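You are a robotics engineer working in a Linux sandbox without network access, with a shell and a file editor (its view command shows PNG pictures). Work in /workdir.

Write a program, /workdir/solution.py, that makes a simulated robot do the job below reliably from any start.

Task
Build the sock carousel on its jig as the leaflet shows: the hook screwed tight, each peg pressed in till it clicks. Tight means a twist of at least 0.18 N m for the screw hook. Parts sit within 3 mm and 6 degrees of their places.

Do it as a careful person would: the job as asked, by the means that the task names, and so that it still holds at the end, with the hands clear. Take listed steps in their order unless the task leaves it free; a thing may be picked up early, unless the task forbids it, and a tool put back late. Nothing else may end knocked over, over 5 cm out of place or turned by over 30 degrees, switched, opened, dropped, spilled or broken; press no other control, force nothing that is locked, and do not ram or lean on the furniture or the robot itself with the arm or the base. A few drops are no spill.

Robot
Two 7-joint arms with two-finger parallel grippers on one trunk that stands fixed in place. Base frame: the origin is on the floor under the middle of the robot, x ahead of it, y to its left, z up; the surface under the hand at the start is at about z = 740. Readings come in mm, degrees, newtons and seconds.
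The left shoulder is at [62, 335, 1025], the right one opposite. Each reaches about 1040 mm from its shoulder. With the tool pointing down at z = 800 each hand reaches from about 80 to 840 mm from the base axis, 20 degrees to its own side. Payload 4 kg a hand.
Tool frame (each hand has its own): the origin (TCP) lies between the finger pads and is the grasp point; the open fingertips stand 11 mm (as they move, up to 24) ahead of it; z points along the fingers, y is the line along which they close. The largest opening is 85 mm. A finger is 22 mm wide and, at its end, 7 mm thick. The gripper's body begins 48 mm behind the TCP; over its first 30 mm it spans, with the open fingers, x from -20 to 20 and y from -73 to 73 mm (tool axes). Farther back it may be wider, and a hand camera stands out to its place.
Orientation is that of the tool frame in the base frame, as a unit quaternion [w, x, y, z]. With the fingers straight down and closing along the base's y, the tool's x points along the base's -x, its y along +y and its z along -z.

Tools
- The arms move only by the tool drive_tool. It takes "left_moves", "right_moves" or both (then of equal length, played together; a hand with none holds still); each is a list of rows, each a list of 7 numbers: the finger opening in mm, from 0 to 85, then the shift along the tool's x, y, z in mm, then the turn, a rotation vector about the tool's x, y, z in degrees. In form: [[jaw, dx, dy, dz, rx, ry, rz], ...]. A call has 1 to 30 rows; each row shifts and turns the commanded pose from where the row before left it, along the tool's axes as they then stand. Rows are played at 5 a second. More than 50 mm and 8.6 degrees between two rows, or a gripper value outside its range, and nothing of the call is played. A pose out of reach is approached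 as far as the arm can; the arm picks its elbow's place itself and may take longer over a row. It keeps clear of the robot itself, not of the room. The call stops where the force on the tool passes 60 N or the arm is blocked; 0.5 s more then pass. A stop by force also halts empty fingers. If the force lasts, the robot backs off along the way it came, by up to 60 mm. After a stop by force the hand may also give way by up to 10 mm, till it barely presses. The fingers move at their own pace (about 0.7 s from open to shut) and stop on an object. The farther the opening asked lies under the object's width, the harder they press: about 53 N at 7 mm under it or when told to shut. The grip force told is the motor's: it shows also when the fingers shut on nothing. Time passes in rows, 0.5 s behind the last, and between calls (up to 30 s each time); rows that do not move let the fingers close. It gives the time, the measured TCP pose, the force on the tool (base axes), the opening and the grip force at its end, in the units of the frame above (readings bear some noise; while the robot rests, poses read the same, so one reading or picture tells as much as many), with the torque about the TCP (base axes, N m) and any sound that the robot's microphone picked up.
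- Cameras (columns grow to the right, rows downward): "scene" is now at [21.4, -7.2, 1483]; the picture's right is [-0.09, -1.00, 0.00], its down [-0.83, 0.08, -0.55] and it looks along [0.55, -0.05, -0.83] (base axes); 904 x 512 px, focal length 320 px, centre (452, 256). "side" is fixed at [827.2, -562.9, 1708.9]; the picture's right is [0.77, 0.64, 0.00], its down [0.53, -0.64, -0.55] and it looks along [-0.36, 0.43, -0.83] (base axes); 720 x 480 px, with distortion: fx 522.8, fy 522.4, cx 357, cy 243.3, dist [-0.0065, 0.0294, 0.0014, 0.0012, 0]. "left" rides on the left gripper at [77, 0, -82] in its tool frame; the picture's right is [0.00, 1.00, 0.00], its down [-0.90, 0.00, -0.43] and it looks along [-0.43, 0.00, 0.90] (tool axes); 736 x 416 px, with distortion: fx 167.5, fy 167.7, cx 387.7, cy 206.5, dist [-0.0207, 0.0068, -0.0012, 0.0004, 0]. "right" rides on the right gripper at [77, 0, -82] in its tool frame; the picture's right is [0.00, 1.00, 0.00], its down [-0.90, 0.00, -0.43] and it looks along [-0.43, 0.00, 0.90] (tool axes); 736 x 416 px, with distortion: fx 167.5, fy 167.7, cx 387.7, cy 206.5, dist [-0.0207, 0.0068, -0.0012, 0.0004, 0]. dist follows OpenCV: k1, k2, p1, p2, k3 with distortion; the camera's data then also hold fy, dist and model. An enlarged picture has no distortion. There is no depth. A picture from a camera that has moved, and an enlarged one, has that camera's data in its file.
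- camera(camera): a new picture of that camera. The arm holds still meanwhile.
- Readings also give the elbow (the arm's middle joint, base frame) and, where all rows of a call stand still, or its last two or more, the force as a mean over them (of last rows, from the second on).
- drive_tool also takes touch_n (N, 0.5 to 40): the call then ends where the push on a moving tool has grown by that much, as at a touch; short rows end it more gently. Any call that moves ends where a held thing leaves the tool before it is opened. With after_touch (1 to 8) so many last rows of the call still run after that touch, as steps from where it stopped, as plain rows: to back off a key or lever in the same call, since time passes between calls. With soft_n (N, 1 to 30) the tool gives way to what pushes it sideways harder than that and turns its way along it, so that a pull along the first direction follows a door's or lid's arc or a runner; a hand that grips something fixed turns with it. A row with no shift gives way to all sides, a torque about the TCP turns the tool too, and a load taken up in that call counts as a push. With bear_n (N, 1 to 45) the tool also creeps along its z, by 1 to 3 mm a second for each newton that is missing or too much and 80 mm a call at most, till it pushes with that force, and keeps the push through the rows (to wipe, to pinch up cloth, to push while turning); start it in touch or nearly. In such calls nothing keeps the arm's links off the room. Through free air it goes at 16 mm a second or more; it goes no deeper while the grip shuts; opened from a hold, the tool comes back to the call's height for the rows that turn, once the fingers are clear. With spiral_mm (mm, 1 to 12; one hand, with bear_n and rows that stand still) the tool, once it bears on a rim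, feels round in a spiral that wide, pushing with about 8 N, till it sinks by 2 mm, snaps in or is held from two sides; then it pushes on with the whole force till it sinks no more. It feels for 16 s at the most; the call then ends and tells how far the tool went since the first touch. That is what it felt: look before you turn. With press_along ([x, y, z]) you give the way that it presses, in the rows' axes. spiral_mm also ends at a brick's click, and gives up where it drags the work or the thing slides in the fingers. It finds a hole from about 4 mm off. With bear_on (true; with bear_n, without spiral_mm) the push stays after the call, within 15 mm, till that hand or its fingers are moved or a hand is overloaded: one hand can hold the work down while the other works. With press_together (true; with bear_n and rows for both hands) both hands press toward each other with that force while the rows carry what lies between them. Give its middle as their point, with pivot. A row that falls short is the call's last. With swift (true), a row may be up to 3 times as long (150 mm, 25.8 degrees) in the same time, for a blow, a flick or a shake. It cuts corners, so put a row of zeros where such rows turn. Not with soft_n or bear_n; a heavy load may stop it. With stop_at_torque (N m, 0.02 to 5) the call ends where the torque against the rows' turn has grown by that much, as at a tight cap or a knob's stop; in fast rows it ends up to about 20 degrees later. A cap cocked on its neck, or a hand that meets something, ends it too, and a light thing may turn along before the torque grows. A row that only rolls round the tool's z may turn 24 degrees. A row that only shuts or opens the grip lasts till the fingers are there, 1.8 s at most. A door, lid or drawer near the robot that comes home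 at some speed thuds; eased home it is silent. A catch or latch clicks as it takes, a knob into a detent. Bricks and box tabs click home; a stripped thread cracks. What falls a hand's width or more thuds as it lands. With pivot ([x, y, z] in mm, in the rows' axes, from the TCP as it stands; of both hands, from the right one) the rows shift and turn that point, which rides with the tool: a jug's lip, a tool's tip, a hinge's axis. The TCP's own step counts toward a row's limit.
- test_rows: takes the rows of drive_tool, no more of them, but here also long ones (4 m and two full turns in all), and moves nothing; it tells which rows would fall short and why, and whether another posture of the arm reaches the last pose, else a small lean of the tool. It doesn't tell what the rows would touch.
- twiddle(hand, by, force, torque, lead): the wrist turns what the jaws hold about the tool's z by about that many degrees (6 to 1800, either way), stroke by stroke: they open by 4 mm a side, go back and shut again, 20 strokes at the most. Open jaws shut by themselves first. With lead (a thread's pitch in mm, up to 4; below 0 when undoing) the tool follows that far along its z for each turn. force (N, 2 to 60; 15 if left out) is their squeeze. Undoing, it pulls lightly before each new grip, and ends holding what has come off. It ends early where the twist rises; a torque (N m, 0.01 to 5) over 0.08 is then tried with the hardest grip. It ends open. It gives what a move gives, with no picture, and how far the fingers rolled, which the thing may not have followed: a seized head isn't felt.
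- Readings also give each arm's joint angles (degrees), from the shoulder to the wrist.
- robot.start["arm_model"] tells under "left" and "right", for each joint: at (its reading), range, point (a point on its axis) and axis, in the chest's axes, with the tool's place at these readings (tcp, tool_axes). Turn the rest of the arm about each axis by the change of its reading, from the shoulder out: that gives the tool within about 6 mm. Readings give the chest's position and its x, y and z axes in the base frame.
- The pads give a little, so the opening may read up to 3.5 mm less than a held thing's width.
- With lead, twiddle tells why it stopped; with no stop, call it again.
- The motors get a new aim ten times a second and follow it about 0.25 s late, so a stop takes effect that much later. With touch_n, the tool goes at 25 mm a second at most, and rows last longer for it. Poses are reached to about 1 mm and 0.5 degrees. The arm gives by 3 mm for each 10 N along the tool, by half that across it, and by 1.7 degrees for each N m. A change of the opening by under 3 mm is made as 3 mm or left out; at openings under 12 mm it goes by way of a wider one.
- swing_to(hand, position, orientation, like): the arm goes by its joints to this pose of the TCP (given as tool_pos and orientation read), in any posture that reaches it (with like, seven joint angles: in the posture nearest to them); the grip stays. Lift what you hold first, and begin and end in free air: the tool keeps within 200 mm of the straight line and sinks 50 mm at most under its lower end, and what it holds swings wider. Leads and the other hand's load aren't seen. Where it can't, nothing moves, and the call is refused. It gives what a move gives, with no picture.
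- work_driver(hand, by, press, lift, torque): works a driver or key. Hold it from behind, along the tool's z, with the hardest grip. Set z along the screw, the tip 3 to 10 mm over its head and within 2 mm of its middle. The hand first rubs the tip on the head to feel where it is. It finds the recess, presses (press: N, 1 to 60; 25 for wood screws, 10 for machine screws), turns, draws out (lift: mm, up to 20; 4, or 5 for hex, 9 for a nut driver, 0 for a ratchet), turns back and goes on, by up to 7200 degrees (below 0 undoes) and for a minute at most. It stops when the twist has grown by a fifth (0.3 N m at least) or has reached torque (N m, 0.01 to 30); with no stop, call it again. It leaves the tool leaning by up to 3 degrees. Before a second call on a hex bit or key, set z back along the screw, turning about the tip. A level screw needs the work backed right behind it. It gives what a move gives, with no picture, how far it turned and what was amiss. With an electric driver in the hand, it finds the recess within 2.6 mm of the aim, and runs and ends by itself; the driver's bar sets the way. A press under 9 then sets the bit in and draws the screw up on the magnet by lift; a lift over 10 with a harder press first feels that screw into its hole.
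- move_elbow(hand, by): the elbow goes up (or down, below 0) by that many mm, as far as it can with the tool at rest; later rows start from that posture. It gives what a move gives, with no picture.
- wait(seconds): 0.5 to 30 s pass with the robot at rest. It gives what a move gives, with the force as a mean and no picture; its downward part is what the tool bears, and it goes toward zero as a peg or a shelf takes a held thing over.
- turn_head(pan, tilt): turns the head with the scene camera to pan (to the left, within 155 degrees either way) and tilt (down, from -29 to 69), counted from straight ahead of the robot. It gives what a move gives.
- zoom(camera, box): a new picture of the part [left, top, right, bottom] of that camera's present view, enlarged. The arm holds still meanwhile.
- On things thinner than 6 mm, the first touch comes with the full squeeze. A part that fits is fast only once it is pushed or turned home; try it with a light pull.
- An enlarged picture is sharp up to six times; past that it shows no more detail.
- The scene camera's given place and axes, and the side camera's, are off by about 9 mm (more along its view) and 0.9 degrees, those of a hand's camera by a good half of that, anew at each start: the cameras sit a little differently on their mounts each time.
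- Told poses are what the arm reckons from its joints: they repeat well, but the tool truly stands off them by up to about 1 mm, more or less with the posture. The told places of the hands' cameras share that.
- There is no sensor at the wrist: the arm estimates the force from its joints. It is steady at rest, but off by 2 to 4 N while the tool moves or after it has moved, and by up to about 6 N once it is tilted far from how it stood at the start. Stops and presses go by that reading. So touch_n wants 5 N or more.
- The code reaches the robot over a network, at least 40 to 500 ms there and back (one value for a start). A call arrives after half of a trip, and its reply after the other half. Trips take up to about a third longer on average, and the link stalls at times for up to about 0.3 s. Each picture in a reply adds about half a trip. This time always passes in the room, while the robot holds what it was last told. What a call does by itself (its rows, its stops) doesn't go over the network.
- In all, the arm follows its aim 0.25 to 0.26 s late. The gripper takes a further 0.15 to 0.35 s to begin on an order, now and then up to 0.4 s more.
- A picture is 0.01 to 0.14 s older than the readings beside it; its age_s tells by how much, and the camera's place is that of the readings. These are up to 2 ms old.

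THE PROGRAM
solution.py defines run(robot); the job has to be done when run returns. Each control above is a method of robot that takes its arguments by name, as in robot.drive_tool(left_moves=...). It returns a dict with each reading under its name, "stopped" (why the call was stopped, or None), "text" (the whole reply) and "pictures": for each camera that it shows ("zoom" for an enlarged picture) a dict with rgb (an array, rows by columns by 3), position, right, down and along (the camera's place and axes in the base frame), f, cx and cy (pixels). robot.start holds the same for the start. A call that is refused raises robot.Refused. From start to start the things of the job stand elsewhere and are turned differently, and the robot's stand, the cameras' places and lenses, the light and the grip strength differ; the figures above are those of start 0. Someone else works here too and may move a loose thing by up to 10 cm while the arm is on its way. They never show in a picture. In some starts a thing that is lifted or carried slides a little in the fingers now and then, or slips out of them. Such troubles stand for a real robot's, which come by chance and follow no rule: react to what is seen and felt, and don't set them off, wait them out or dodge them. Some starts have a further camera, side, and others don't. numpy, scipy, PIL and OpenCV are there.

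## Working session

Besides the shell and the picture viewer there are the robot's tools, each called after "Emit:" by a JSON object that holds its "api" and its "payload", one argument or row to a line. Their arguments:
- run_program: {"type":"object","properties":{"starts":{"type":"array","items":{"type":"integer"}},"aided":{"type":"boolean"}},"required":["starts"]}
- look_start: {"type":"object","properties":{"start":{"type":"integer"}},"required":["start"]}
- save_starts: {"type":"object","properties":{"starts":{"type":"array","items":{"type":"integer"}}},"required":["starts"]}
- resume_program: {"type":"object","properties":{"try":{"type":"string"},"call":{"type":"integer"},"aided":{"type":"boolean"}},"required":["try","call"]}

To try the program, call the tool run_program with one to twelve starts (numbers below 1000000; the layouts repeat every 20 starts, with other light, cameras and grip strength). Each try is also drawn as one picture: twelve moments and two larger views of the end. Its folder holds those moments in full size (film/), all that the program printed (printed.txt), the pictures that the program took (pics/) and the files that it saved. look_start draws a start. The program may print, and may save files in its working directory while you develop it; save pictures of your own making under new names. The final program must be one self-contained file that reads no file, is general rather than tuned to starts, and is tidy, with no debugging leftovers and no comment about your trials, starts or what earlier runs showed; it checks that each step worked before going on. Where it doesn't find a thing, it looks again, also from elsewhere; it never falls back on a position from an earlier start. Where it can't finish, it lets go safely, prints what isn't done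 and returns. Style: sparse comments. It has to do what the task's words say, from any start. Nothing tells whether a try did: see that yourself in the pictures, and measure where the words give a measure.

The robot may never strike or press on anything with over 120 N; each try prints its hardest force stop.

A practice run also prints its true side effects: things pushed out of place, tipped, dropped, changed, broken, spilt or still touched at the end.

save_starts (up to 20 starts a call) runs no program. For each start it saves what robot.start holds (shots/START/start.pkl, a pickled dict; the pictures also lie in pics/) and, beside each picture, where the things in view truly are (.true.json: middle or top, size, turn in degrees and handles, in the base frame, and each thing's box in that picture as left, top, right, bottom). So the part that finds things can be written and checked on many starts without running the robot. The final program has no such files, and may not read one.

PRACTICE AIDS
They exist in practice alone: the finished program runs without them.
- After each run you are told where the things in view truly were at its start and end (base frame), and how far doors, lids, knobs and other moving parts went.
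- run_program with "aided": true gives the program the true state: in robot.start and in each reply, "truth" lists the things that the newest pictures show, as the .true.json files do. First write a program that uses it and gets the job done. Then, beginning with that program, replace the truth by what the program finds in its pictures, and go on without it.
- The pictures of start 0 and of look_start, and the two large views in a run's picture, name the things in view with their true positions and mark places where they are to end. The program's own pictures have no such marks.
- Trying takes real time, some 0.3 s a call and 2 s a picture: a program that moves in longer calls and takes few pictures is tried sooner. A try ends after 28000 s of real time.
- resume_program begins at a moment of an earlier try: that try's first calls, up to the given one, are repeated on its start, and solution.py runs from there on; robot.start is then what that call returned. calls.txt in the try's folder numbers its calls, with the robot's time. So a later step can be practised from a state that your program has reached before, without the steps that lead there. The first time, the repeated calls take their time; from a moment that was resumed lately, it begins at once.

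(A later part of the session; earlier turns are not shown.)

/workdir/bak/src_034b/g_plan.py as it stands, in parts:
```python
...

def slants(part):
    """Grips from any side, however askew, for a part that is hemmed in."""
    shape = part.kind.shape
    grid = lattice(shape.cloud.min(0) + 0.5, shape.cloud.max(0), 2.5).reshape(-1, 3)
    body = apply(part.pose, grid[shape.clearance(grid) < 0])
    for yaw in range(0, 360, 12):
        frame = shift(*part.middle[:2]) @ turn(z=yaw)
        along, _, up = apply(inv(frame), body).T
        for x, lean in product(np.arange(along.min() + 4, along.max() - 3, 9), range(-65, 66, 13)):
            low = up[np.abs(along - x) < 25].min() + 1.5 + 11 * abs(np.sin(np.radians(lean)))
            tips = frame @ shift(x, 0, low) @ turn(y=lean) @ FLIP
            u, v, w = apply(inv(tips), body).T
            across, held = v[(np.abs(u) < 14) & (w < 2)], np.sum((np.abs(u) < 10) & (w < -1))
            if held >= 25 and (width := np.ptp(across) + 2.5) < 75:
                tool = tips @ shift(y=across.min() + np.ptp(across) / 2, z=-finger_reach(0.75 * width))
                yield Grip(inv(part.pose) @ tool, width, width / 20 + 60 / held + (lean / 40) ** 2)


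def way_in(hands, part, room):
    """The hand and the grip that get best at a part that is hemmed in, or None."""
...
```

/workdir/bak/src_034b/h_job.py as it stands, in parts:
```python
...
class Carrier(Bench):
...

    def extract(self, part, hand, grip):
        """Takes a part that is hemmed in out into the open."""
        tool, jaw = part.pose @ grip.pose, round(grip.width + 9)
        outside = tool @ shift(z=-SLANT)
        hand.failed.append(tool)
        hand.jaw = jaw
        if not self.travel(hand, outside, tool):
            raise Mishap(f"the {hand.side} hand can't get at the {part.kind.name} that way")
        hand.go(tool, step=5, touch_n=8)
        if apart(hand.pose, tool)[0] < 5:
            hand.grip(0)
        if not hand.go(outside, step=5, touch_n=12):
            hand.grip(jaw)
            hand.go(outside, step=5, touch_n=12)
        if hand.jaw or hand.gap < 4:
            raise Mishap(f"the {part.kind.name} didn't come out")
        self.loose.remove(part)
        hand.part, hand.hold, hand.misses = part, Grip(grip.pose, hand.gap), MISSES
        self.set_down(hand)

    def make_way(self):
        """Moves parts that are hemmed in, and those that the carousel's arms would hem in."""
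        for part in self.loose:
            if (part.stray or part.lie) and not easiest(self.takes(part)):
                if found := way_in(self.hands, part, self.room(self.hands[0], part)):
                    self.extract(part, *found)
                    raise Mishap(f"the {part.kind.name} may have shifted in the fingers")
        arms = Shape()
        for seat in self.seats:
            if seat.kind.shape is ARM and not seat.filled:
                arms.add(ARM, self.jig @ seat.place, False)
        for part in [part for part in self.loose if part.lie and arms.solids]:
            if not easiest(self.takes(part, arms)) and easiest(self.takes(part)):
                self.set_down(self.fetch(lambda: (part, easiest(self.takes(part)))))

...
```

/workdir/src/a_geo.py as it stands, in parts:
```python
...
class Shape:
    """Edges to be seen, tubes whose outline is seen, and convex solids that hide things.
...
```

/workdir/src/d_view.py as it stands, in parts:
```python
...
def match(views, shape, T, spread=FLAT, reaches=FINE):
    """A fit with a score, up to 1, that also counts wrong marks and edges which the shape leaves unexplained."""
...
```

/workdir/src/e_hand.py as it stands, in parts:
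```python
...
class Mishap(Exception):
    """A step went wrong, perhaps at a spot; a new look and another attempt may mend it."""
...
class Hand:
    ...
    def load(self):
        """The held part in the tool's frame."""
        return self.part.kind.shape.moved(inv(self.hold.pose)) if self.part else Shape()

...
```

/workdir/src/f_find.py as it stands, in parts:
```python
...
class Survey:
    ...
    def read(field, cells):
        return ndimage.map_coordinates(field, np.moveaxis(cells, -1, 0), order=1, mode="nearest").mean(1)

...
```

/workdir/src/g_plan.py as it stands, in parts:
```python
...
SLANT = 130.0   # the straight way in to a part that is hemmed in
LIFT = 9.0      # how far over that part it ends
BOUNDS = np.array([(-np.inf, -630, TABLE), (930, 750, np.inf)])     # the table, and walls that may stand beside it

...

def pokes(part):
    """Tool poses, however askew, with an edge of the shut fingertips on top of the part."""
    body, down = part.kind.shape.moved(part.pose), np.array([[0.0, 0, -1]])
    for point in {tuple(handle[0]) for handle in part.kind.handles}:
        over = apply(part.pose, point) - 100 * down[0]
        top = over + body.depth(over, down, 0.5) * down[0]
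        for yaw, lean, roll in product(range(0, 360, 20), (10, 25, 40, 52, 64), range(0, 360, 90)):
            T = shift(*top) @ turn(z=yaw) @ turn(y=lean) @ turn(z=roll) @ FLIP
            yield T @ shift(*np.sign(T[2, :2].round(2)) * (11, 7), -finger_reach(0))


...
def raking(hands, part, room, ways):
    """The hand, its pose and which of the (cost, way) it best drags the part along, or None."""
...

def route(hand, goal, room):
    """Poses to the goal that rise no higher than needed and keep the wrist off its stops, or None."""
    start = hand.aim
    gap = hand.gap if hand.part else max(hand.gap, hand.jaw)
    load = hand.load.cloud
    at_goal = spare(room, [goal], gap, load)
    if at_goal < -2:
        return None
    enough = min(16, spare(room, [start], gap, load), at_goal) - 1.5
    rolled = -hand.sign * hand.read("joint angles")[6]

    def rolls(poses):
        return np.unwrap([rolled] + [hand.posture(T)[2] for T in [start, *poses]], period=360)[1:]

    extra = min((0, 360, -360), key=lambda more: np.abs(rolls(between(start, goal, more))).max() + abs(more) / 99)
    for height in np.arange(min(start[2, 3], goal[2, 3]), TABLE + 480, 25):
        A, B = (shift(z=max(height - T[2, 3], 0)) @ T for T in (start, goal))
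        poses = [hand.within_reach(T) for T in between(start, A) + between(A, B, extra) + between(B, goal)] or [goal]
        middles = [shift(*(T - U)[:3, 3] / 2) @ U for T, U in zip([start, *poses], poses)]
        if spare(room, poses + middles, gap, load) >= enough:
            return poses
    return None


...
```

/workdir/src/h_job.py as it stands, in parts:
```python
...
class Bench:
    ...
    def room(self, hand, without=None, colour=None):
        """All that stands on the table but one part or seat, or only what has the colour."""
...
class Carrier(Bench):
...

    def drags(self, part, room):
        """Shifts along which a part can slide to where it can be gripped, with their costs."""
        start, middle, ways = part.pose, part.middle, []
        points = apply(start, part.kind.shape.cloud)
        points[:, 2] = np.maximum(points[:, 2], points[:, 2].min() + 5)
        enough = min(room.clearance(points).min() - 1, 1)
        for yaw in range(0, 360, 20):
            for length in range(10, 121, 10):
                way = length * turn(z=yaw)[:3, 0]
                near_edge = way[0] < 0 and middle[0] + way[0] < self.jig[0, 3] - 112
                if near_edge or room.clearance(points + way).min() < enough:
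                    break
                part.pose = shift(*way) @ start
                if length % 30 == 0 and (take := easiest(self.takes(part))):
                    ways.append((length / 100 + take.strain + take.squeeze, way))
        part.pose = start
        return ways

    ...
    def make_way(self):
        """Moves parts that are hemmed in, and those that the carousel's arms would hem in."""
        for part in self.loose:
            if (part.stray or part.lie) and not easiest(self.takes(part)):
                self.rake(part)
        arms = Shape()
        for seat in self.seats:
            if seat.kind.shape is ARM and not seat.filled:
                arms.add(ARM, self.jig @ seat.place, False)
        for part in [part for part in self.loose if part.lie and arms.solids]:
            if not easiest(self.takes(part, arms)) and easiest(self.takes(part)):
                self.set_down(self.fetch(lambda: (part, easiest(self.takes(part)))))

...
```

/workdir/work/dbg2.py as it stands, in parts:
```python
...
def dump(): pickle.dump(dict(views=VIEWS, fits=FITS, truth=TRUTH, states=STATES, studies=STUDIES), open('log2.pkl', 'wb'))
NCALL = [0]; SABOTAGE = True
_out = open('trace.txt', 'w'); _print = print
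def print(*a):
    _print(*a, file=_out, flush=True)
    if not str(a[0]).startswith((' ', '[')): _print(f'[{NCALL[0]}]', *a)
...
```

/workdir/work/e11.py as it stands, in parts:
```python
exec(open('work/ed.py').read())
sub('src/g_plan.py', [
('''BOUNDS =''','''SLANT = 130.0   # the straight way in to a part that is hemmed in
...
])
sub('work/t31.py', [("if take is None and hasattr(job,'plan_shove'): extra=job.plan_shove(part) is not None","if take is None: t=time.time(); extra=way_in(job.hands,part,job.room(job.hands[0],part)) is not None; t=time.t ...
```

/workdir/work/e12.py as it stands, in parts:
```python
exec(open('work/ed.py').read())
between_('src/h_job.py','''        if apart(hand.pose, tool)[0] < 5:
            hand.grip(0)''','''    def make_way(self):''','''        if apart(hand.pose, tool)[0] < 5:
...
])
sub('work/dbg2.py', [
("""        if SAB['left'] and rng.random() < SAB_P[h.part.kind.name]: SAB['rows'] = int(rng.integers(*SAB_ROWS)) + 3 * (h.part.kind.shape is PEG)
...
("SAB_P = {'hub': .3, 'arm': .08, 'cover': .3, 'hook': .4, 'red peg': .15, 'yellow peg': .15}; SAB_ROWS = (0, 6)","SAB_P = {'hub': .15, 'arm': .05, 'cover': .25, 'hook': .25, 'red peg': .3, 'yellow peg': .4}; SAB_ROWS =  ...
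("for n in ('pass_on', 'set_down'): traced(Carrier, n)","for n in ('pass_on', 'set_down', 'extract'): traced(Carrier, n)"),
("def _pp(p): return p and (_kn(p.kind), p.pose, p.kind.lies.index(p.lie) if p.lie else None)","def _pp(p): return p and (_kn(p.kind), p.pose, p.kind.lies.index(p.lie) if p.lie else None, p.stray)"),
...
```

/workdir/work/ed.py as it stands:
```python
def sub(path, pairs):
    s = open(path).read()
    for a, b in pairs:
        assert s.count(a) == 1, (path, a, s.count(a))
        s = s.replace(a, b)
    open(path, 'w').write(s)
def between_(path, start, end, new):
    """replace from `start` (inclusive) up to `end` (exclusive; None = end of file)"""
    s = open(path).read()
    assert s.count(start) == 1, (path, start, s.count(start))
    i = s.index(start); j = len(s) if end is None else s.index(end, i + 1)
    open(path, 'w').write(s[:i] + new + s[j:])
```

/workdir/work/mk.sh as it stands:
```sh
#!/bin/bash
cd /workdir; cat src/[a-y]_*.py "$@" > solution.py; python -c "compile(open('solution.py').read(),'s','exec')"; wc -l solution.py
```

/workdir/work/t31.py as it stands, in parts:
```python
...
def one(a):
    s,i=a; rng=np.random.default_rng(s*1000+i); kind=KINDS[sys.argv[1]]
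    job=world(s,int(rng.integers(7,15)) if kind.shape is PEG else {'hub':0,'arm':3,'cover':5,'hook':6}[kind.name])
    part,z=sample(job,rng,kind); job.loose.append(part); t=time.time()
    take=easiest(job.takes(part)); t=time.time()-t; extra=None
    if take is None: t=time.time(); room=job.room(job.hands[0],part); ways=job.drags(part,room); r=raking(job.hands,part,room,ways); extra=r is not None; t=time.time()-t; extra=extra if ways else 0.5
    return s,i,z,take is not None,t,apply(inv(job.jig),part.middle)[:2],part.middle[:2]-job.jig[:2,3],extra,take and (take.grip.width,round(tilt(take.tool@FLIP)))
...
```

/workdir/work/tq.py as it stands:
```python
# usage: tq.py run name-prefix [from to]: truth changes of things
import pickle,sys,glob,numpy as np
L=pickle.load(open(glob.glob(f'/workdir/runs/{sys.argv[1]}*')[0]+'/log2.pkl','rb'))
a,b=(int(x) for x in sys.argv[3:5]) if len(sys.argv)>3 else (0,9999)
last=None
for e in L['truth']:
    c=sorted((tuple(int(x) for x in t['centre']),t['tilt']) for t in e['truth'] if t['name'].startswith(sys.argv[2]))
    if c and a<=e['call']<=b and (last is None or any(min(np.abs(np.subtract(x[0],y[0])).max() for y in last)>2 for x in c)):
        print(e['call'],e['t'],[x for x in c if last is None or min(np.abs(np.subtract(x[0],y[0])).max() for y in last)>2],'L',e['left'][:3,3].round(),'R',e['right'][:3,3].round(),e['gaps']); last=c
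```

```bash
cd /workdir; grep -v "review" runs/035_start47/trace.txt | cut -c1-210 | head -75; python work/tq.py 035_start47 "hub cover" | head -12
```

```text
[7] t347.6 survey 
    DDDDD..........
  traces#0 white [[927.0, -183.0, 776.0], [397.0, 51.0, 774.0]]
  study#1 cover v11.. spot [ 927. -183.  776.] score 0.00 mid [ 983.94 -169.46  771.93] tilt 28 true ([397.0, 52.0, 757.0], 180) 10s
  study#2 cover v17.. spot [397.  51. 774.] score 0.83 mid [396.8   51.9  757.77] tilt 180 true ([397.0, 52.0, 757.0], 180) 10s
    [('hook', 187, -196, 754, 96), ('cover', 397, 52, 753, 0)] yyrryryr missing []
[87] t461.4 rake cover
Trying again: the cover was hemmed in and may lie elsewhere now.
      [97] t507.5 left [ 300.7 -126.8  888.5] F[2.6, -1.9, 2.0] gap 0 heard None OUT OF REACH None
[101] t514.4 survey 
    DDDDD..........
    [('hook', 190, -197, 754, 96), ('cover', 355, -39, 740, 0)] yyrryryr missing []
[138] t555.2 grasp 
    v35 sight [3.82 1.41 0.  ] rv[0.   0.   0.01] 0.45 x 0.52
Trying again: the cover isn't where it was.
[148] t592.1 survey 
    DDDDD..........
  traces#3 white [[924.0, -189.0, 781.0], [358.0, -36.0, 762.0]]
  study#4 cover v47.. spot [ 924. -189.  781.] score 0.00 mid [ 984.15 -170.27  759.68] tilt 22 true ([357.0, -37.0, 752.0], 165) 6s
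  study#5 cover v53.. spot [358. -36. 762.] score 0.66 mid [359.32 -36.   752.09] tilt 15 true ([357.0, -37.0, 752.0], 165) 10s
    [('hook', 191, -197, 754, 96), ('cover', 359, -35, 747, 15)] yyrryryr missing []
[226] t701.1 grasp 
    v60 sight [ 0.49 -0.86  0.5 ] rv[ 0.    0.   -0.13] 0.95 x 1.00
    v60 sight [-3.51 -4.86  0.51] rv[ 0.    0.   -0.13] 0.95 x 1.00
    v60 sight [-3.51  3.13  0.5 ] rv[ 0.    0.   -0.13] 0.95 x 1.00
    v60 sight [ 4.49 -4.86  0.5 ] rv[ 0.    0.   -0.13] 0.95 x 1.00
    v60 sight [4.49 3.13 0.5 ] rv[ 0.    0.   -0.13] 0.95 x 1.00
    v61 sight [ 0.15 -0.37  0.21] rv[ 0.    0.   -0.24] 0.98 x 1.00
    v61 sight [-3.85 -4.37  0.21] rv[ 0.    0.   -0.24] 0.98 x 1.00
    v61 sight [-3.85  3.63  0.21] rv[ 0.    0.   -0.24] 0.98 x 1.00
    v61 sight [ 4.15 -4.37  0.21] rv[ 0.    0.   -0.24] 0.98 x 1.00
    v61 sight [4.15 3.63 0.21] rv[ 0.    0.   -0.24] 0.98 x 1.00
    pick right cover [359.5 -39.5 773. ] gap 57.6 lean 7 posture [394.  21.  56.]
    v62 check_held [0.04 0.51 0.31] rv[-0.11  0.05 -0.16] 0.98 x 0.94
[235] t727.4 insert right cover#5 
    v63 check_held [0.01 0.   0.01] rv[ 0.01 -0.02 -0.01] 0.94 x 0.93
    v64 locate [ 1.29 -0.04  0.  ] rv[-0.    0.    0.86] 0.81 x 0.65
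      [242] t737.8 right [365.5 103.7 859.8] F[0.3, -0.2, 2.2] gap 58 heard None  touch
    miss [-0.18 -0.07  1.7 ] F [ 0.3 -0.2  2.2] posture [597.  70.   9.]
    v65 inspect [0.06 0.4  1.21] rv[ 0.06 -0.2  -0.  ] 0.98 x 0.90
[245] t740.6 grasp 
    v66 sight [-1.62 -3.06  0.  ] rv[ 0.    0.   -1.68] 0.79 x 0.45
    v66 sight [-1.64 -2.44  0.  ] rv[-0.   -0.   -0.45] 0.46 x 0.41
    v67 sight [ 0.17 -0.22  0.  ] rv[ 0.    0.   -0.41] 0.90 x 0.51
    pick left hook [ 194.6 -192.2  768.7] gap 27.2 lean 0 posture [546.  45. -43.]
    v68 check_held [-1.46 -0.35 -0.29] rv[ 0.11 -0.47  0.54] 0.98 x 0.39
[256] t760.3 pass_on left hook#6
    v69 check_held [-0.34 -0.15  0.4 ] rv[-0.03  0.13  0.16] 0.97 x 0.39
    v70 pass_on [ 1.78  1.09 -1.88] rv[0.73 1.84 2.25] 0.75 x 0.85
    v71 check_held [0.3  0.39 0.99] rv[-0.2  -0.37  0.05] 0.84 x 0.79
[270] t784.2 insert right hook#6 
      TRUTH [272] right screw hook in hand [-1.71  0.73 26.12] -> [ 1.38  0.02 27.31] at [362.0, 99.0, 912.0] tilt 2 gap 6.8
    v72 check_held [-0.12 -0.01  0.29] rv[ 0.06 -0.06 -0.03] 0.84 x 0.77
    v73 locate [1.43 1.21 0.  ] rv[-0.  0. -0.] 0.94 x 0.68
      [279] t801.6 right [365.6 100.9 920.2] F[2.5, -0.8, 0.1] gap 7 heard None  touch
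    miss [1.08 0.17 8.42] F [ 2.5 -0.8  0.1] posture [571.  65. 129.]
[279] t801.6 screw right hook#6 
      TRUTH [281] right screw hook in hand [ 1.38  0.02 27.31] -> [-0.53  1.68 27.62] at [363.0, 101.0, 892.0] tilt 1 gap 6.8
      twist 225 [364.9 101.8 919.6] F[-0.8 -1.9 13.9] Tz -0.02 j7 -56.1 gap 6.8 elbow [72.1, 7.9, 1275.0]
      twist 180 [365.2 100.3 912.8] F[ 3.  -3.1 -0.2] Tz 0.01 j7 -105.5 gap 6.8 elbow [250.1, -154.9, 1356.9]
      twist 180 [364.9  99.6 912.2] F[ 1.5 -2.9  1.6] Tz -0.03 j7 -121.6 gap 6.8 elbow [324.9, -193.0, 1322.0]
      twist 180 [364.7  99.9 911. ] F[ 1.1 -5.   2.8] Tz 0.12 j7 -123.2 gap 6.8 elbow [332.9, -195.0, 1316.2]
      twist 180 [364.7 100.5 909.7] F[ 1.  -4.7  1.6] Tz 0.12 j7 -124.0 gap 6.8 elbow [339.1, -195.9, 1310.1]
      twist 180 [364.8 100.2 909.3] F[-0.2 -2.8  0.9] Tz 0.13 j7 -125.1 gap 6.8 elbow [343.8, -198.1, 1306.2]
      twist 180 [364.6 100.7 908.4] F[ 1.4 -6.   1.4] Tz 0.15 j7 -126.1 gap 6.8 elbow [351.1, -198.9, 1299.0]
      twist 180 [364.8 100.3 907.6] F[-0.5 -4.9  0.4] Tz 0.12 j7 -127.6 gap 6.8 elbow [357.9, -202.0, 1293.0]
      [313] t898.2 right [364.5 100.7 907.5] F[0.2, -2.9, -0.5] gap 7 heard None  torque
      twist 180 [364.5 100.7 907.5] F[ 0.2 -2.9 -0.5] Tz 0.15 j7 -86.0 gap 6.8 elbow [387.0, -207.0, 1260.1]
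      twist 4 [364.6 100.1 907.5] F[-0.8 -0.2 -0.2] Tz 0.14 j7 -17.9 gap 6.8 elbow [419.1, -207.0, 1206.8]
      twist 40 [364.8 100.9 907.5] F[-1.5 -4.6 16.2] Tz 0.11 j7 -46.6 gap 6.8 elbow [359.0, -202.1, 1292.0]
      twist 4 [364.8 100.8 907.5] F[-2.2 -5.4 15.5] Tz 0.09 j7 -49.9 gap 6.8 elbow [356.9, -201.0, 1294.1]
      twist 4 [364.8 101.  907.5] F[-0.3 -4.1 16.4] Tz 0.11 j7 -53.3 gap 6.8 elbow [354.2, -199.9, 1296.9]
      twist 4 [364.8 101.  907.5] F[-2.7 -5.4 16.2] Tz 0.09 j7 -56.9 gap 6.8 elbow [351.2, -198.8, 1299.0]
      twist 4 [364.8 101.  907.5] F[-0.4 -5.5 16.7] Tz 0.1 j7 -60.4 gap 6.8 elbow [347.9, -198.0, 1302.0]
      twist 4 [364.8 101.  907.5] F[-3.3 -5.7 15.8] Tz 0.11 j7 -63.9 gap 6.8 elbow [345.1, -198.0, 1304.9]
1 333.9 [((397, 52, 757), 180)] L [ 429.  480. 1020.] R [365. 102. 891.] (42.0, 0.0)
93 499.0 [((357, -37, 752), 165)] L [342. -54. 778.] R [ 428. -479. 1020.] (0.0, 84.8)
234 727.4 [((359, -37, 812), 164)] L [ 429.  481. 1020.] R [360. -40. 833.] (85.2, 57.6)
237 730.2 [((363, 100, 874), 180)] L [ 428.  481. 1020.] R [366. 103. 894.] (85.2, 57.6)
241 733.1 [((363, 100, 863), 180)] L [ 429.  481. 1020.] R [366. 104. 884.] (85.2, 57.6)
242 737.8 [((363, 101, 839), 180)] L [ 429.  481. 1020.] R [366. 104. 860.] (85.2, 57.6)
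```

Emit:
{"api": "resume_program", "payload": {
  "try": "034_start40",
  "call": 772,
  "aided": true
}}

```text
start 40: the program ran to its end; ended at 2524 s after 898 calls; force stops 0; side effects: none; picture: runs/036_start40/film.png
truly, at the start (base frame, mm): carousel hub middle [621.0, -120.0, 763.0], turned 48.0 degrees; carousel arm middle [403.0, 220.0, 746.0], turned 57.0 degrees; carousel arm middle [657.0, 194.0, 746.0], turned -67.0 degrees; carousel arm middle [517.0, 270.0, 746.0], turned -108.0 degrees; carousel arm middle [725.0, 437.0, 746.0], turned -78.0 degrees; hub cover middle [487.0, -458.0, 745.0], turned 24.0 degrees; red hanging peg middle [410.0, -183.0, 787.0], turned -87.0 degrees; yellow hanging peg middle [473.0, -229.0, 787.0], turned -87.0 degrees; red hanging peg middle [475.0, -279.0, 787.0], turned -87.0 degrees; yellow hanging peg middle [419.0, -333.0, 787.0], turned -87.0 degrees; red hanging peg middle [413.0, -233.0, 787.0], turned -87.0 degrees; yellow hanging peg middle [470.0, -179.0, 787.0], turned -87.0 degrees; red hanging peg middle [416.0, -283.0, 787.0], turned -87.0 degrees; yellow hanging peg middle [478.0, -329.0, 787.0], turned -87.0 degrees; screw hook middle [581.0, -246.0, 751.0], turned 168.0 degrees; peg rest middle [444.0, -256.0, 775.0], turned -87.0 degrees
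truly, at the end (base frame, mm): carousel hub middle [513.0, 50.0, 833.0], turned -131.0 degrees; carousel arm middle [575.0, -10.0, 828.0], turned -45.0 degrees; carousel arm middle [452.0, -11.0, 828.0], turned -136.0 degrees; carousel arm middle [574.0, 111.0, 828.0], turned 44.0 degrees; carousel arm middle [452.0, 111.0, 828.0], turned 134.0 degrees; hub cover middle [512.0, 50.0, 839.0], turned -129.0 degrees; red hanging peg middle [564.0, -11.0, 758.0], turned -20.0 degrees; yellow hanging peg middle [473.0, -229.0, 787.0], turned -87.0 degrees; red hanging peg middle [577.0, 114.0, 811.0], turned 43.0 degrees; yellow hanging peg middle [419.0, -333.0, 787.0], turned -87.0 degrees; red hanging peg middle [449.0, 113.0, 811.0], turned -47.0 degrees; yellow hanging peg middle [470.0, -179.0, 787.0], turned -87.0 degrees; red hanging peg middle [577.0, -13.0, 811.0], turned 136.0 degrees; yellow hanging peg middle [478.0, -329.0, 787.0], turned -87.0 degrees; screw hook middle [513.0, 50.0, 885.0], turned -127.0 degrees; peg rest middle [444.0, -256.0, 775.0], turned -87.0 degrees
[104] Trying again: no red peg is seen where a hand can get at it.
[206] Trying again: no red peg is seen where a hand can get at it.
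[308] Trying again: no red peg is seen where a hand can get at it.
[373] Trying again: no red peg is seen where a hand can get at it.
[438] Trying again: no red peg is seen where a hand can get at it.
[501] Trying again: no red peg is seen where a hand can get at it.
[566] Trying again: no red peg is seen where a hand can get at it.
[631] Trying again: no red peg is seen where a hand can get at it.
[694] Trying again: no red peg is seen where a hand can get at it.
[796] Trying again: no red peg is seen where a hand can get at it.
[898] Stopped enough
```

Emit:
{"api": "resume_program", "payload": {
  "try": "034_start44",
  "call": 670,
  "aided": true
}}

```text
start 44: the program ran to its end; ended at 3381 s after 1328 calls; force stops 0; side effects: none; picture: runs/037_start44/film.png
truly, at the start (base frame, mm): carousel hub middle [589.0, -112.0, 763.0], turned 114.0 degrees; carousel arm middle [493.0, 245.0, 746.0], turned -80.0 degrees; carousel arm middle [620.0, 342.0, 746.0], turned 63.0 degrees; carousel arm middle [580.0, 109.0, 746.0], turned -59.0 degrees; carousel arm middle [345.0, 232.0, 746.0], turned 63.0 degrees; hub cover middle [279.0, -395.0, 745.0], turned -84.0 degrees; red hanging peg middle [401.0, -182.0, 787.0], turned -102.0 degrees; yellow hanging peg middle [449.0, -244.0, 787.0], turned -102.0 degrees; red hanging peg middle [439.0, -292.0, 787.0], turned -102.0 degrees; yellow hanging peg middle [369.0, -328.0, 787.0], turned -102.0 degrees; red hanging peg middle [391.0, -231.0, 787.0], turned -102.0 degrees; yellow hanging peg middle [460.0, -195.0, 787.0], turned -102.0 degrees; red hanging peg middle [380.0, -280.0, 787.0], turned -102.0 degrees; yellow hanging peg middle [428.0, -341.0, 787.0], turned -102.0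 degrees; screw hook middle [528.0, -490.0, 751.0], turned 178.0 degrees; peg rest middle [415.0, -262.0, 775.0], turned -102.0 degrees
truly, at the end (base frame, mm): carousel hub middle [413.0, 0.0, 833.0], turned 134.0 degrees; carousel arm middle [474.0, 61.0, 828.0], turned 46.0 degrees; carousel arm middle [474.0, -61.0, 828.0], turned -45.0 degrees; carousel arm middle [352.0, -61.0, 828.0], turned -134.0 degrees; carousel arm middle [353.0, 60.0, 828.0], turned 136.0 degrees; hub cover middle [413.0, 1.0, 839.0], turned -84.0 degrees; red hanging peg middle [350.0, 63.0, 811.0], turned -43.0 degrees; yellow hanging peg middle [455.0, -244.0, 787.0], turned -106.0 degrees; red hanging peg middle [477.0, -63.0, 811.0], turned -44.0 degrees; yellow hanging peg middle [372.0, -325.0, 787.0], turned -105.0 degrees; red hanging peg middle [476.0, 64.0, 811.0], turned -133.0 degrees; yellow hanging peg middle [469.0, -196.0, 787.0], turned -106.0 degrees; red hanging peg middle [355.0, -139.0, 753.0], turned -159.0 degrees; yellow hanging peg middle [430.0, -340.0, 787.0], turned -105.0 degrees; screw hook middle [413.0, 0.0, 885.0], turned 179.0 degrees; peg rest middle [421.0, -260.0, 775.0], turned -105.0 degrees
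[77] Trying again: the red peg was hemmed in and may lie elsewhere now.
[153] Trying again: the red peg was hemmed in and may lie elsewhere now.
[229] Trying again: the red peg was hemmed in and may lie elsewhere now.
[305] Trying again: the red peg was hemmed in and may lie elsewhere now.
[445] Trying again: no red peg is seen where a hand can get at it.
[557] Trying again: the red peg was hemmed in and may lie elsewhere now.
[631] Trying again: the red peg was hemmed in and may lie elsewhere now.
[705] Trying again: the red peg was hemmed in and may lie elsewhere now.
[782] Trying again: the red peg was hemmed in and may lie elsewhere now.
[896] Trying again: the red peg was hemmed in and may lie elsewhere now.
[1037] Trying again: no red peg is seen where a hand can get at it.
[1112] Trying again: the red peg was hemmed in and may lie elsewhere now.
[1188] Trying again: the red peg was hemmed in and may lie elsewhere now.
[1328] Trying again: no red peg is seen where a hand can get at it.
[1328] Stopped one step failed again and again
```

Emit:
{"api": "resume_program", "payload": {
  "try": "034_start48",
  "call": 347,
  "aided": true
}}

```text
start 48: the program ran to its end; ended at 1366 s after 463 calls; force stops 0; side effects: none; picture: runs/038_start48/film.png
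truly, at the start (base frame, mm): carousel hub middle [589.0, -136.0, 763.0], turned 53.0 degrees; carousel arm middle [349.0, 164.0, 746.0], turned -168.0 degrees; carousel arm middle [602.0, 40.0, 746.0], turned 79.0 degrees; carousel arm middle [324.0, 316.0, 746.0], turned -125.0 degrees; carousel arm middle [498.0, 259.0, 746.0], turned 29.0 degrees; hub cover middle [582.0, -291.0, 745.0], turned 172.0 degrees; red hanging peg middle [361.0, -237.0, 787.0], turned -115.0 degrees; yellow hanging peg middle [394.0, -307.0, 787.0], turned -115.0 degrees; red hanging peg middle [373.0, -353.0, 787.0], turned -115.0 degrees; yellow hanging peg middle [298.0, -373.0, 787.0], turned -115.0 degrees; red hanging peg middle [340.0, -282.0, 787.0], turned -115.0 degrees; yellow hanging peg middle [415.0, -262.0, 787.0], turned -115.0 degrees; red hanging peg middle [319.0, -327.0, 787.0], turned -115.0 degrees; yellow hanging peg middle [352.0, -398.0, 787.0], turned -115.0 degrees; screw hook middle [565.0, -404.0, 751.0], turned -62.0 degrees; peg rest middle [357.0, -317.0, 775.0], turned -115.0 degrees
truly, at the end (base frame, mm): carousel hub middle [413.0, 1.0, 833.0], turned -135.0 degrees; carousel arm middle [353.0, -60.0, 828.0], turned -135.0 degrees; carousel arm middle [474.0, -60.0, 828.0], turned -45.0 degrees; carousel arm middle [353.0, 61.0, 828.0], turned 135.0 degrees; carousel arm middle [474.0, 61.0, 828.0], turned 45.0 degrees; hub cover middle [413.0, 1.0, 839.0], turned -103.0 degrees; red hanging peg middle [361.0, -237.0, 787.0], turned -115.0 degrees; yellow hanging peg middle [394.0, -308.0, 787.0], turned -115.0 degrees; red hanging peg middle [373.0, -353.0, 787.0], turned -115.0 degrees; yellow hanging peg middle [298.0, -373.0, 787.0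], turned -115.0 degrees; red hanging peg middle [340.0, -282.0, 787.0], turned -115.0 degrees; yellow hanging peg middle [415.0, -262.0, 787.0], turned -115.0 degrees; red hanging peg middle [319.0, -328.0, 787.0], turned -115.0 degrees; yellow hanging peg middle [352.0, -398.0, 787.0], turned -115.0 degrees; screw hook middle [409.0, -207.0, 760.0], turned -90.0 degrees; peg rest middle [357.0, -318.0, 775.0], turned -115.0 degrees
[43] Trying again: no hook is seen where a hand can get at it.
[85] Trying again: no hook is seen where a hand can get at it.
[127] Trying again: no hook is seen where a hand can get at it.
[169] Trying again: no hook is seen where a hand can get at it.
[211] Trying again: no hook is seen where a hand can get at it.
[253] Trying again: no hook is seen where a hand can get at it.
[295] Trying again: no hook is seen where a hand can get at it.
[337] Trying again: no hook is seen where a hand can get at it.
[379] Trying again: no hook is seen where a hand can get at it.
[421] Trying again: no hook is seen where a hand can get at it.
[463] Stopped enough
```

```bash
cd /workdir; grep -v "review" runs/037_start44/trace.txt | cut -c1-190 | head -34; python work/tq.py 037_start44 "red" | cut -c1-200| head -12;  python work/tq.py 037_start44 "peg rest" | cut -c1-200 | head; python - <<'E'
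import pickle,numpy as np
from scipy.spatial.transform import Rotation
np.set_printoptions(precision=2,suppress=True,linewidth=200)
L=pickle.load(open('runs/037_start44/log2.pkl','rb'))
for e in L['truth']:
    if 68<=e['call']<=78 or 145<=e['call']<=154: print(e['call'],e['t'],*[(e[s][:3,3].round(),e[s][:3,2],e[s][:3,0]) for s in ('left','right') if e[s][2,3]<1000])
E
```

```text
[7] t1068.4 survey 
    DDDDDDDDD.D....
  traces#0 red [[371.0, -128.0, 760.0]]
  study#1 red peg v11.. spot [ 371. -128.  760.] score 0.80 mid [ 370.46 -134.04  752.74] tilt 75 true ([370.0, -134.0, 753.0], 75) 14s
    [('red peg', 369, -112, 759, 75)] yyyyr missing []
[67] t1147.9 rake red peg
      [73] t1185.7 left [ 366.2 -122.8  788.2] F[1.1, 0.7, 1.7] gap 0 heard None  touch
Trying again: the red peg was hemmed in and may lie elsewhere now.
[83] t1209.0 survey 
    DDDDDDDDD.D....
  traces#2 red [[366.0, -129.0, 760.0]]
  study#3 red peg v29.. spot [ 366. -129.  760.] score 0.78 mid [ 366.69 -135.77  752.53] tilt 76 true ([366.0, -135.0, 753.0], 75) 14s
    [('red peg', 363, -114, 758, 76)] yyyyr missing []
[143] t1284.9 rake red peg
      [149] t1323.4 left [ 362.3 -134.1  784.5] F[0.4, 2.0, 2.0] gap 0 heard None  touch
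      [153] t1335.9 left [ 274.7 -180.5  877. ] F[1.2, 1.9, 0.6] gap 0 heard None OUT OF REACH None
Trying again: the red peg was hemmed in and may lie elsewhere now.
      [155] t1338.1 left [ 274.9 -180.5  876.9] F[1.3, 1.9, 0.7] gap 0 heard None OUT OF REACH None
[159] t1347.0 survey 
    DDDDDDDDD.D....
  traces#4 red [[365.0, -130.0, 760.0]]
  study#5 red peg v47.. spot [ 365. -130.  760.] score 0.82 mid [ 365.46 -135.96  752.45] tilt 75 true ([365.0, -136.0, 753.0], 75) 14s
    [('red peg', 361, -114, 758, 75)] yyyyr missing []
[219] t1423.8 rake red peg
      [225] t1459.6 left [ 366.6 -128.3  785.8] F[-0.4, 1.3, 2.1] gap 0 heard None  touch
Trying again: the red peg was hemmed in and may lie elsewhere now.
[235] t1483.3 survey 
    DDDDDDDDD.D....
  traces#6 red [[364.0, -130.0, 761.0]]
  study#7 red peg v65.. spot [ 364. -130.  761.] score 0.76 mid [ 363.68 -136.08  752.55] tilt 76 true ([363.0, -136.0, 753.0], 75) 12s
    [('red peg', 359, -114, 758, 76)] yyyyr missing []
[295] t1563.1 rake red peg
      [301] t1598.5 left [ 363.3 -129.3  785.1] F[-0.1, 1.0, 2.3] gap 0 heard None  touch
Trying again: the red peg was hemmed in and may lie elsewhere now.
1 1056.0 [((351, 63, 811), 0), ((370, -134, 753), 75), ((476, -64, 811), 0), ((477, 63, 811), 0)] L [ 430.  480. 1020.] R [350. -65. 936.] (0.0, 0.0)
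75 1190.2 [((366, -135, 753), 75)] L [ 309. -143.  786.] R [ 428. -480. 1019.] (0.0, 85.2)
227 1464.2 [((363, -136, 753), 75)] L [ 310. -149.  783.] R [ 429. -480. 1020.] (0.0, 85.2)
629 2148.7 [((360, -136, 753), 75)] L [ 429.  480. 1021.] R [ 312. -172.  783.] (85.2, 0.0)
1110 3009.1 [((356, -138, 753), 75)] L [ 312. -172.  781.] R [ 430. -480. 1020.] (0.0, 84.8)
1 1056.0 [((414, -262, 775), 0)] L [ 430.  480. 1020.] R [350. -65. 936.] (0.0, 0.0)
902 2645.3 [((421, -260, 775), 0)] L [ 429.  480. 1021.] R [ 430. -480. 1021.] (0.0, 84.8)
69 1172.0
71 1176.9 (array([ 378., -142.,  921.]), array([-0.08,  0.15, -0.99]), array([ 0.49, -0.85, -0.17]))
72 1183.5 (array([ 367., -123.,  794.]), array([-0.08,  0.15, -0.99]), array([ 0.49, -0.85, -0.17]))
73 1185.7 (array([ 366., -123.,  788.]), array([-0.09,  0.15, -0.98]), array([ 0.49, -0.85, -0.17]))
74 1186.6 (array([ 366., -123.,  788.]), array([-0.09,  0.15, -0.98]), array([ 0.49, -0.85, -0.17]))
75 1190.2 (array([ 309., -143.,  786.]), array([-0.09,  0.15, -0.98]), array([ 0.49, -0.85, -0.18]))
76 1191.1 (array([ 310., -143.,  795.]), array([-0.09,  0.15, -0.98]), array([ 0.49, -0.85, -0.18]))
77 1197.2 (array([ 322., -163.,  923.]), array([-0.09,  0.15, -0.98]), array([ 0.49, -0.85, -0.18]))
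78 1198.3 (array([ 322., -163.,  923.]), array([-0.09,  0.15, -0.98]), array([ 0.49, -0.85, -0.18]))
145 1309.4
147 1314.3 (array([ 318., -167.,  911.]), array([ 0.33,  0.27, -0.91]), array([ 0.64, -0.77,  0.  ]))
148 1321.1 (array([ 363., -133.,  793.]), array([ 0.33,  0.27, -0.9 ]), array([ 0.64, -0.77, -0.  ]))
149 1323.4 (array([ 362., -134.,  784.]), array([ 0.33,  0.27, -0.9 ]), array([ 0.64, -0.77, -0.  ]))
150 1324.3 (array([ 362., -134.,  784.]), array([ 0.33,  0.27, -0.9 ]), array([ 0.65, -0.76,  0.  ]))
151 1328.0 (array([ 306., -154.,  782.]), array([ 0.33,  0.27, -0.9 ]), array([ 0.64, -0.77, -0.  ]))
152 1328.9 (array([ 305., -154.,  791.]), array([ 0.33,  0.27, -0.9 ]), array([ 0.64, -0.77, -0.  ]))
153 1335.9 (array([ 275., -180.,  877.]), array([ 0.33,  0.27, -0.9 ]), array([ 0.64, -0.77, -0.  ]))
154 1337.0 (array([ 275., -180.,  877.]), array([ 0.33,  0.27, -0.9 ]), array([ 0.64, -0.77, -0.  ]))
```

```bash
cd /workdir; python - <<'E'
import glob,re
for f in sorted(glob.glob('runs/0[23]*/trace.txt')):
    L=open(f).read().split('\n'); n=sum('pick ' in l for l in L)
    out=[]
    for i,l in enumerate(L):
        if 'has slipped' in l or 'has left' in l or 'dropped' in l:
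            if any('SABOTAGE' in x for x in L[max(0,i-6):i]): continue
            k=sum('    pick ' in x for x in L[:i])
            tr=[x for x in L[max(0,i-5):i] if 'TRUTH' in x]
            st=[x for x in L[:i] if re.match(r'\[\d+\] t',x)][-1]
            out.append(f"pick#{k} {st} | {l[14:50]} | {tr[-1].split(' at ')[-1] if tr else ''}")
    if out: print(f[5:-10],n); [print('    ',o) for o in out]
print(len(glob.glob('runs/0[23]*/trace.txt')))
E
ls runs | sed 's/_.*//' | uniq -c | tail -14
```

```text
034_start23 19
     pick#12 [872] t1525.7 pass_on right red peg#8 | the red peg has slipped in or out of | [438.0, -202.0, 787.0] tilt 0 gap 0.0
034_start42 9
     pick#7 [228] t385.4 screw left hook#6  | the hook has slipped in or out of th | 
034_start44 12
     pick#3 [108] t150.8 grasp  | the arm has slipped in or out of the | 
034_start47 7
     pick#4 [128] t171.0 grasp  | the arm has slipped in or out of the | 
50
      1 025
      1 026
      1 027
      1 028
      1 029
      1 030
      8 031
     12 032
     12 033
     12 034
      1 035
      1 036
      1 037
      1 038
```

```bash
cd /workdir; for f in runs/03[1-3]*/printed.txt; do n=$(grep -c "Trying" $f); [ $n -gt 0 ] && { echo "$f"; grep "Trying\|SABOTAGE" $f | cut -c1-100 | head -7; }; done | grep -v "^$" | head -90; for r in 44 47; do grep -B7 "the arm has slipped" runs/034_start$r/trace.txt | cut -c1-170; done
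```

```text
runs/032_start10/printed.txt
[118] Trying again: the right hand can't get there that way.
[123] Trying again: the right hand can't get there that way.
runs/032_start11/printed.txt
[96] Trying again: the arm isn't in the left hand.
runs/032_start12/printed.txt
[779] Trying again: the yellow peg doesn't seem to sit in its place.
runs/032_start17/printed.txt
[93] Trying again: the arm isn't where it was.
runs/032_start18/printed.txt
[67] Trying again: the cover isn't where it was.
runs/032_start19/printed.txt
[162] Trying again: the arm isn't in the left hand.
runs/032_start5/printed.txt
[75] Trying again: the hub isn't in the left hand.
runs/033_start11/printed.txt
[99] Trying again: the arm isn't in the left hand.
runs/033_start16/printed.txt
[153] Trying again: the arm isn't where it was.
[602] Trying again: the yellow peg doesn't go in.
[697] Trying again: the yellow peg doesn't go in.
[746] Trying again: the yellow peg may have tipped over.
runs/033_start19/printed.txt
[201] Trying again: the hands can't meet to pass the hook.
[670] Trying again: the yellow peg isn't in the right hand.
[756] Trying again: the right hand can't take the yellow peg.
[809] Trying again: the right hand can't take the yellow peg.
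[865] Trying again: the right hand can't take the yellow peg.
[876] Trying again: the yellow peg isn't in the left hand.
[955] Trying again: the right hand can't take the yellow peg.
runs/033_start21/printed.txt
[485] SABOTAGE yellow peg row 2/19 from [ 556.5 -352.9  923.6]
[486] Trying again: the yellow peg isn't in the right hand.
[554] Trying again: the yellow peg isn't where it was.
[604] Trying again: the fingers met something on the way to the yellow peg.
[727] Trying again: the left hand can't take the yellow peg.
[782] Trying again: the left hand can't take the yellow peg.
[837] Trying again: the left hand can't take the yellow peg.
runs/033_start22/printed.txt
[542] SABOTAGE yellow peg row 3/6 from [ 346.8 -450.4  839.5]
[543] Trying again: the yellow peg isn't in the right hand.
runs/033_start23/printed.txt
[95] Trying again: the arm isn't in the left hand.
[193] Trying again: the left hand can't get there that way.
[409] SABOTAGE red peg row 0/16 from [ 439.4 -252.3  925.1]
[411] Trying again: the red peg isn't in the right hand.
[468] SABOTAGE red peg row 1/12 from [ 439.6 -250.8  923.5]
[469] Trying again: the red peg isn't in the right hand.
[578] Trying again: no red peg is seen where a hand can get at it.
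runs/033_start32/printed.txt
[93] SABOTAGE arm row 1/4 from [430.1 516.7 767.5]
[94] Trying again: the arm isn't in the left hand.
[224] Trying again: the right hand was stopped on its way.
[274] Trying again: the right hand was stopped on its way.
[774] Trying again: a red peg didn't click.
[848] Trying again: no red peg is seen where a hand can get at it.
[919] Trying again: no red peg is seen where a hand can get at it.
runs/033_start5/printed.txt
[118] Trying again: the arm isn't in the left hand.
[209] Trying again: the arm isn't where it was.
    v30 sight [ 1.21 -0.51  0.  ] rv[ 0.    0.   -0.01] 0.60 x 0.56
    v30 sight [-0.81  0.45  0.  ] rv[0. 0. 0.] 0.90 x 0.75
    v30 sight [ 1.21 -0.51  0.  ] rv[ 0.    0.   -0.01] 0.69 x 0.51
    v31 sight [ 0.33 -0.11  0.  ] rv[0.   0.   0.09] 0.85 x 0.89
    v31 sight [1.54 0.12 0.  ] rv[0.   0.   0.12] 0.57 x 0.54
    pick left arm [616.5 334.9 767.9] gap 20.0 lean 0 posture [556.  47.  63.]
      [116] t163.2 left [615.9 334.7 827.4] F[0.5, 0.3, 0.0] gap 0 heard None  stopped in row 4 (left hand): the held thing left the tool; the commanded pose is now the m
Trying again: the arm has slipped in or out of the left hand.
    v36 sight [-0.16  1.16  0.  ] rv[ 0.    0.   -0.06] 0.66 x 0.54
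    v36 sight [-0.06 -1.12  0.  ] rv[ 0.    0.   -0.01] 0.81 x 0.76
    v36 sight [-0.16  1.16  0.  ] rv[ 0.    0.   -0.06] 0.74 x 0.51
    v37 sight [0.42 0.56 0.  ] rv[ 0.    0.   -0.05] 0.89 x 0.85
    v37 sight [-0.57 -0.57  0.  ] rv[ 0.    0.   -0.09] 0.66 x 0.53
    pick left arm [444.3 321.  768.6] gap 20.0 lean 0 posture [386.  25. 102.]
      [138] t188.4 left [444.1 321.5 828.9] F[1.3, -0.3, 0.5] gap 0 heard None  stopped in row 4 (left hand): the held thing left the tool; the commanded pose is now the 
Trying again: the arm has slipped in or out of the left hand.
```

```bash
cd /workdir; cp -r src bak/src_rake; python - <<'E'
exec(open('work/ed.py').read())
old=open('bak/src_034/g_plan.py').read()
between_('src/g_plan.py','def pokes(part):','def route(',old[old.index('def slants(part):'):old.index('def route(')])
sub('src/g_plan.py',[("LIFT = 9.0      # how far over that part it ends\n",""),
("""            across, held = v[(np.abs(u) < 14) & (w < 2)], np.sum((np.abs(u) < 10) & (w < -1))
            if held >= 25 and (width := np.ptp(across) + 2.5) < 75:
""","""            inside, held = (np.abs(u) < 14) & (w < 2), np.sum((np.abs(u) < 10) & (w < -1))
            across, halves = v[inside], (v[inside & (u < 0)], v[inside & (u >= 0)])
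            if held < 25 or min(map(len, halves)) == 0 or abs(np.ptp(halves[0]) - np.ptp(halves[1])) > 10:
                continue
            if (width := np.ptp(across) + 2.5) < 75:
""")])
old=open('bak/src_034/h_job.py').read()
between_('src/h_job.py','    def drags(self','        arms = Shape()',old[old.index('    def extract(self'):old.index('        arms = Shape()')])
sub('src/h_job.py',[("""                    raise Mishap(f"the {part.kind.name} may have shifted in the fingers")
""","""                    raise Mishap(f"the {part.kind.name} may have shifted in the fingers")
                if part.lie:
                    raise Mishap(f"the {part.kind.name} seems to lie against something", part.middle)
""")])
sub('work/dbg2.py',[("'rake'","'extract'")])
sub('work/t31.py',[("room=job.room(job.hands[0],part); ways=job.drags(part,room); r=raking(job.hands,part,room,ways); extra=r is not None; t=time.time()-t; extra=extra if ways else 0.5","extra=way_in(job.hands,part,job.room(job.hands[0],part)) is not None; t=time.time()-t")])
E
for k in red cover hook arm hub; do echo $k; timeout 110 python work/t31.py $k 4 | cut -c1-200 | head -2; done
```

```text
red
z 0 43 ok 0.79 time 3.2 shove Counter({True: 9})
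z 12 37 ok 0.0 time 6.9 shove Counter({True: 21, False: 16})
cover
z 0 51 ok 0.94 time 1.4 shove Counter({True: 3})
z 12 29 ok 0.17 time 3.9 shove Counter({True: 13, False: 11})
hook
z 0 75 ok 0.93 time 1.8 shove Counter({True: 5})
z 12 5 ok 0.8 time 0.7 shove Counter({True: 1})
arm
z 0 42 ok 0.83 time 7.9 shove Counter({True: 7})
z 12 38 ok 0.45 time 23.3 shove Counter({True: 18, False: 3})
hub
z 0 50 ok 0.94 time 1.5 shove Counter({True: 3})
z 12 30 ok 0.83 time 1.2 shove Counter({True: 5})
```

```bash
cd /workdir; sed -i 's/SABOTAGE = True/SABOTAGE = False/' work/dbg2.py; work/mk.sh; python work/undef.py | head; timeout 500 python work/t6.py 2>&1 | tail -4; work/mk.sh work/dbg2.py; cp -r src bak/src_039
```

```text
2138 solution.py
unused local back in add
unused local side in edges
unused local r in edges
unused local step in gripper_cloud
unused local middle in stray_pose
unused local x in overhead
unused local y in overhead
unused local now in open_seats
unused local last in open_seats
unused local grips in takes
16 True [] 7s 4s hub:l0+0 arm:l0+0 arm:l0+0 arm:l0.1+0.1 arm:l0.4+0 cov:l0.2+0.2^9 hoo:r0.2>pass1.0@-171,862 red:r0.2+0.2^9 red:r0+0 red:r0+0 red:r0+0 yel:r0.7+0.7^17 yel:r0+0 yel:r0+0 yel:r0+0
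17 True [] 8s 4s hub:l0+0 arm:l0+0 arm:r0.3+0 arm:r0+0 arm:l1.6+0 cov:r0+0 hoo:l2.7>pass1.6@266,858 red:r0+0 red:r0+0 red:r0+0 red:r0.1+0 yel:r0+0 yel:r0+0 yel:r0+0 yel:r0+0.2
18 True [] 6s 6s MOVE cover3.2 hub:r0.2+0.3^9 arm:l0+0 arm:l0+0.2 arm:l0+0 arm:l0.9+0.2^9 cover:NONE hoo:r0.2>pass1.0@-73,871 red:l2.1+0.2^9 red:r0+0 red:l0.2+0.2^9 red:r0+0 red:l0+0 red:r0+0 yel:r0+0 yel:l0.2+0.2^9 yel:r0+0 yel:l0.7+0.7^17 P1.2 yel:r0+0 yel:l0+0 P1.2 yel:r0+0
19 True [] 6s 2s hub:r0+0 arm:l0+0 arm:l0+0 arm:r0+0 arm:l0+0 cov:l0+0 hoo:r1.0>pass1.0@-266,862 red:r0+0 red:r0+0 red:r0+0 red:r0+0 yel:r0.2+0.2^9 yel:r0+0 yel:r0+0 yel:r0+0
2297 solution.py
```

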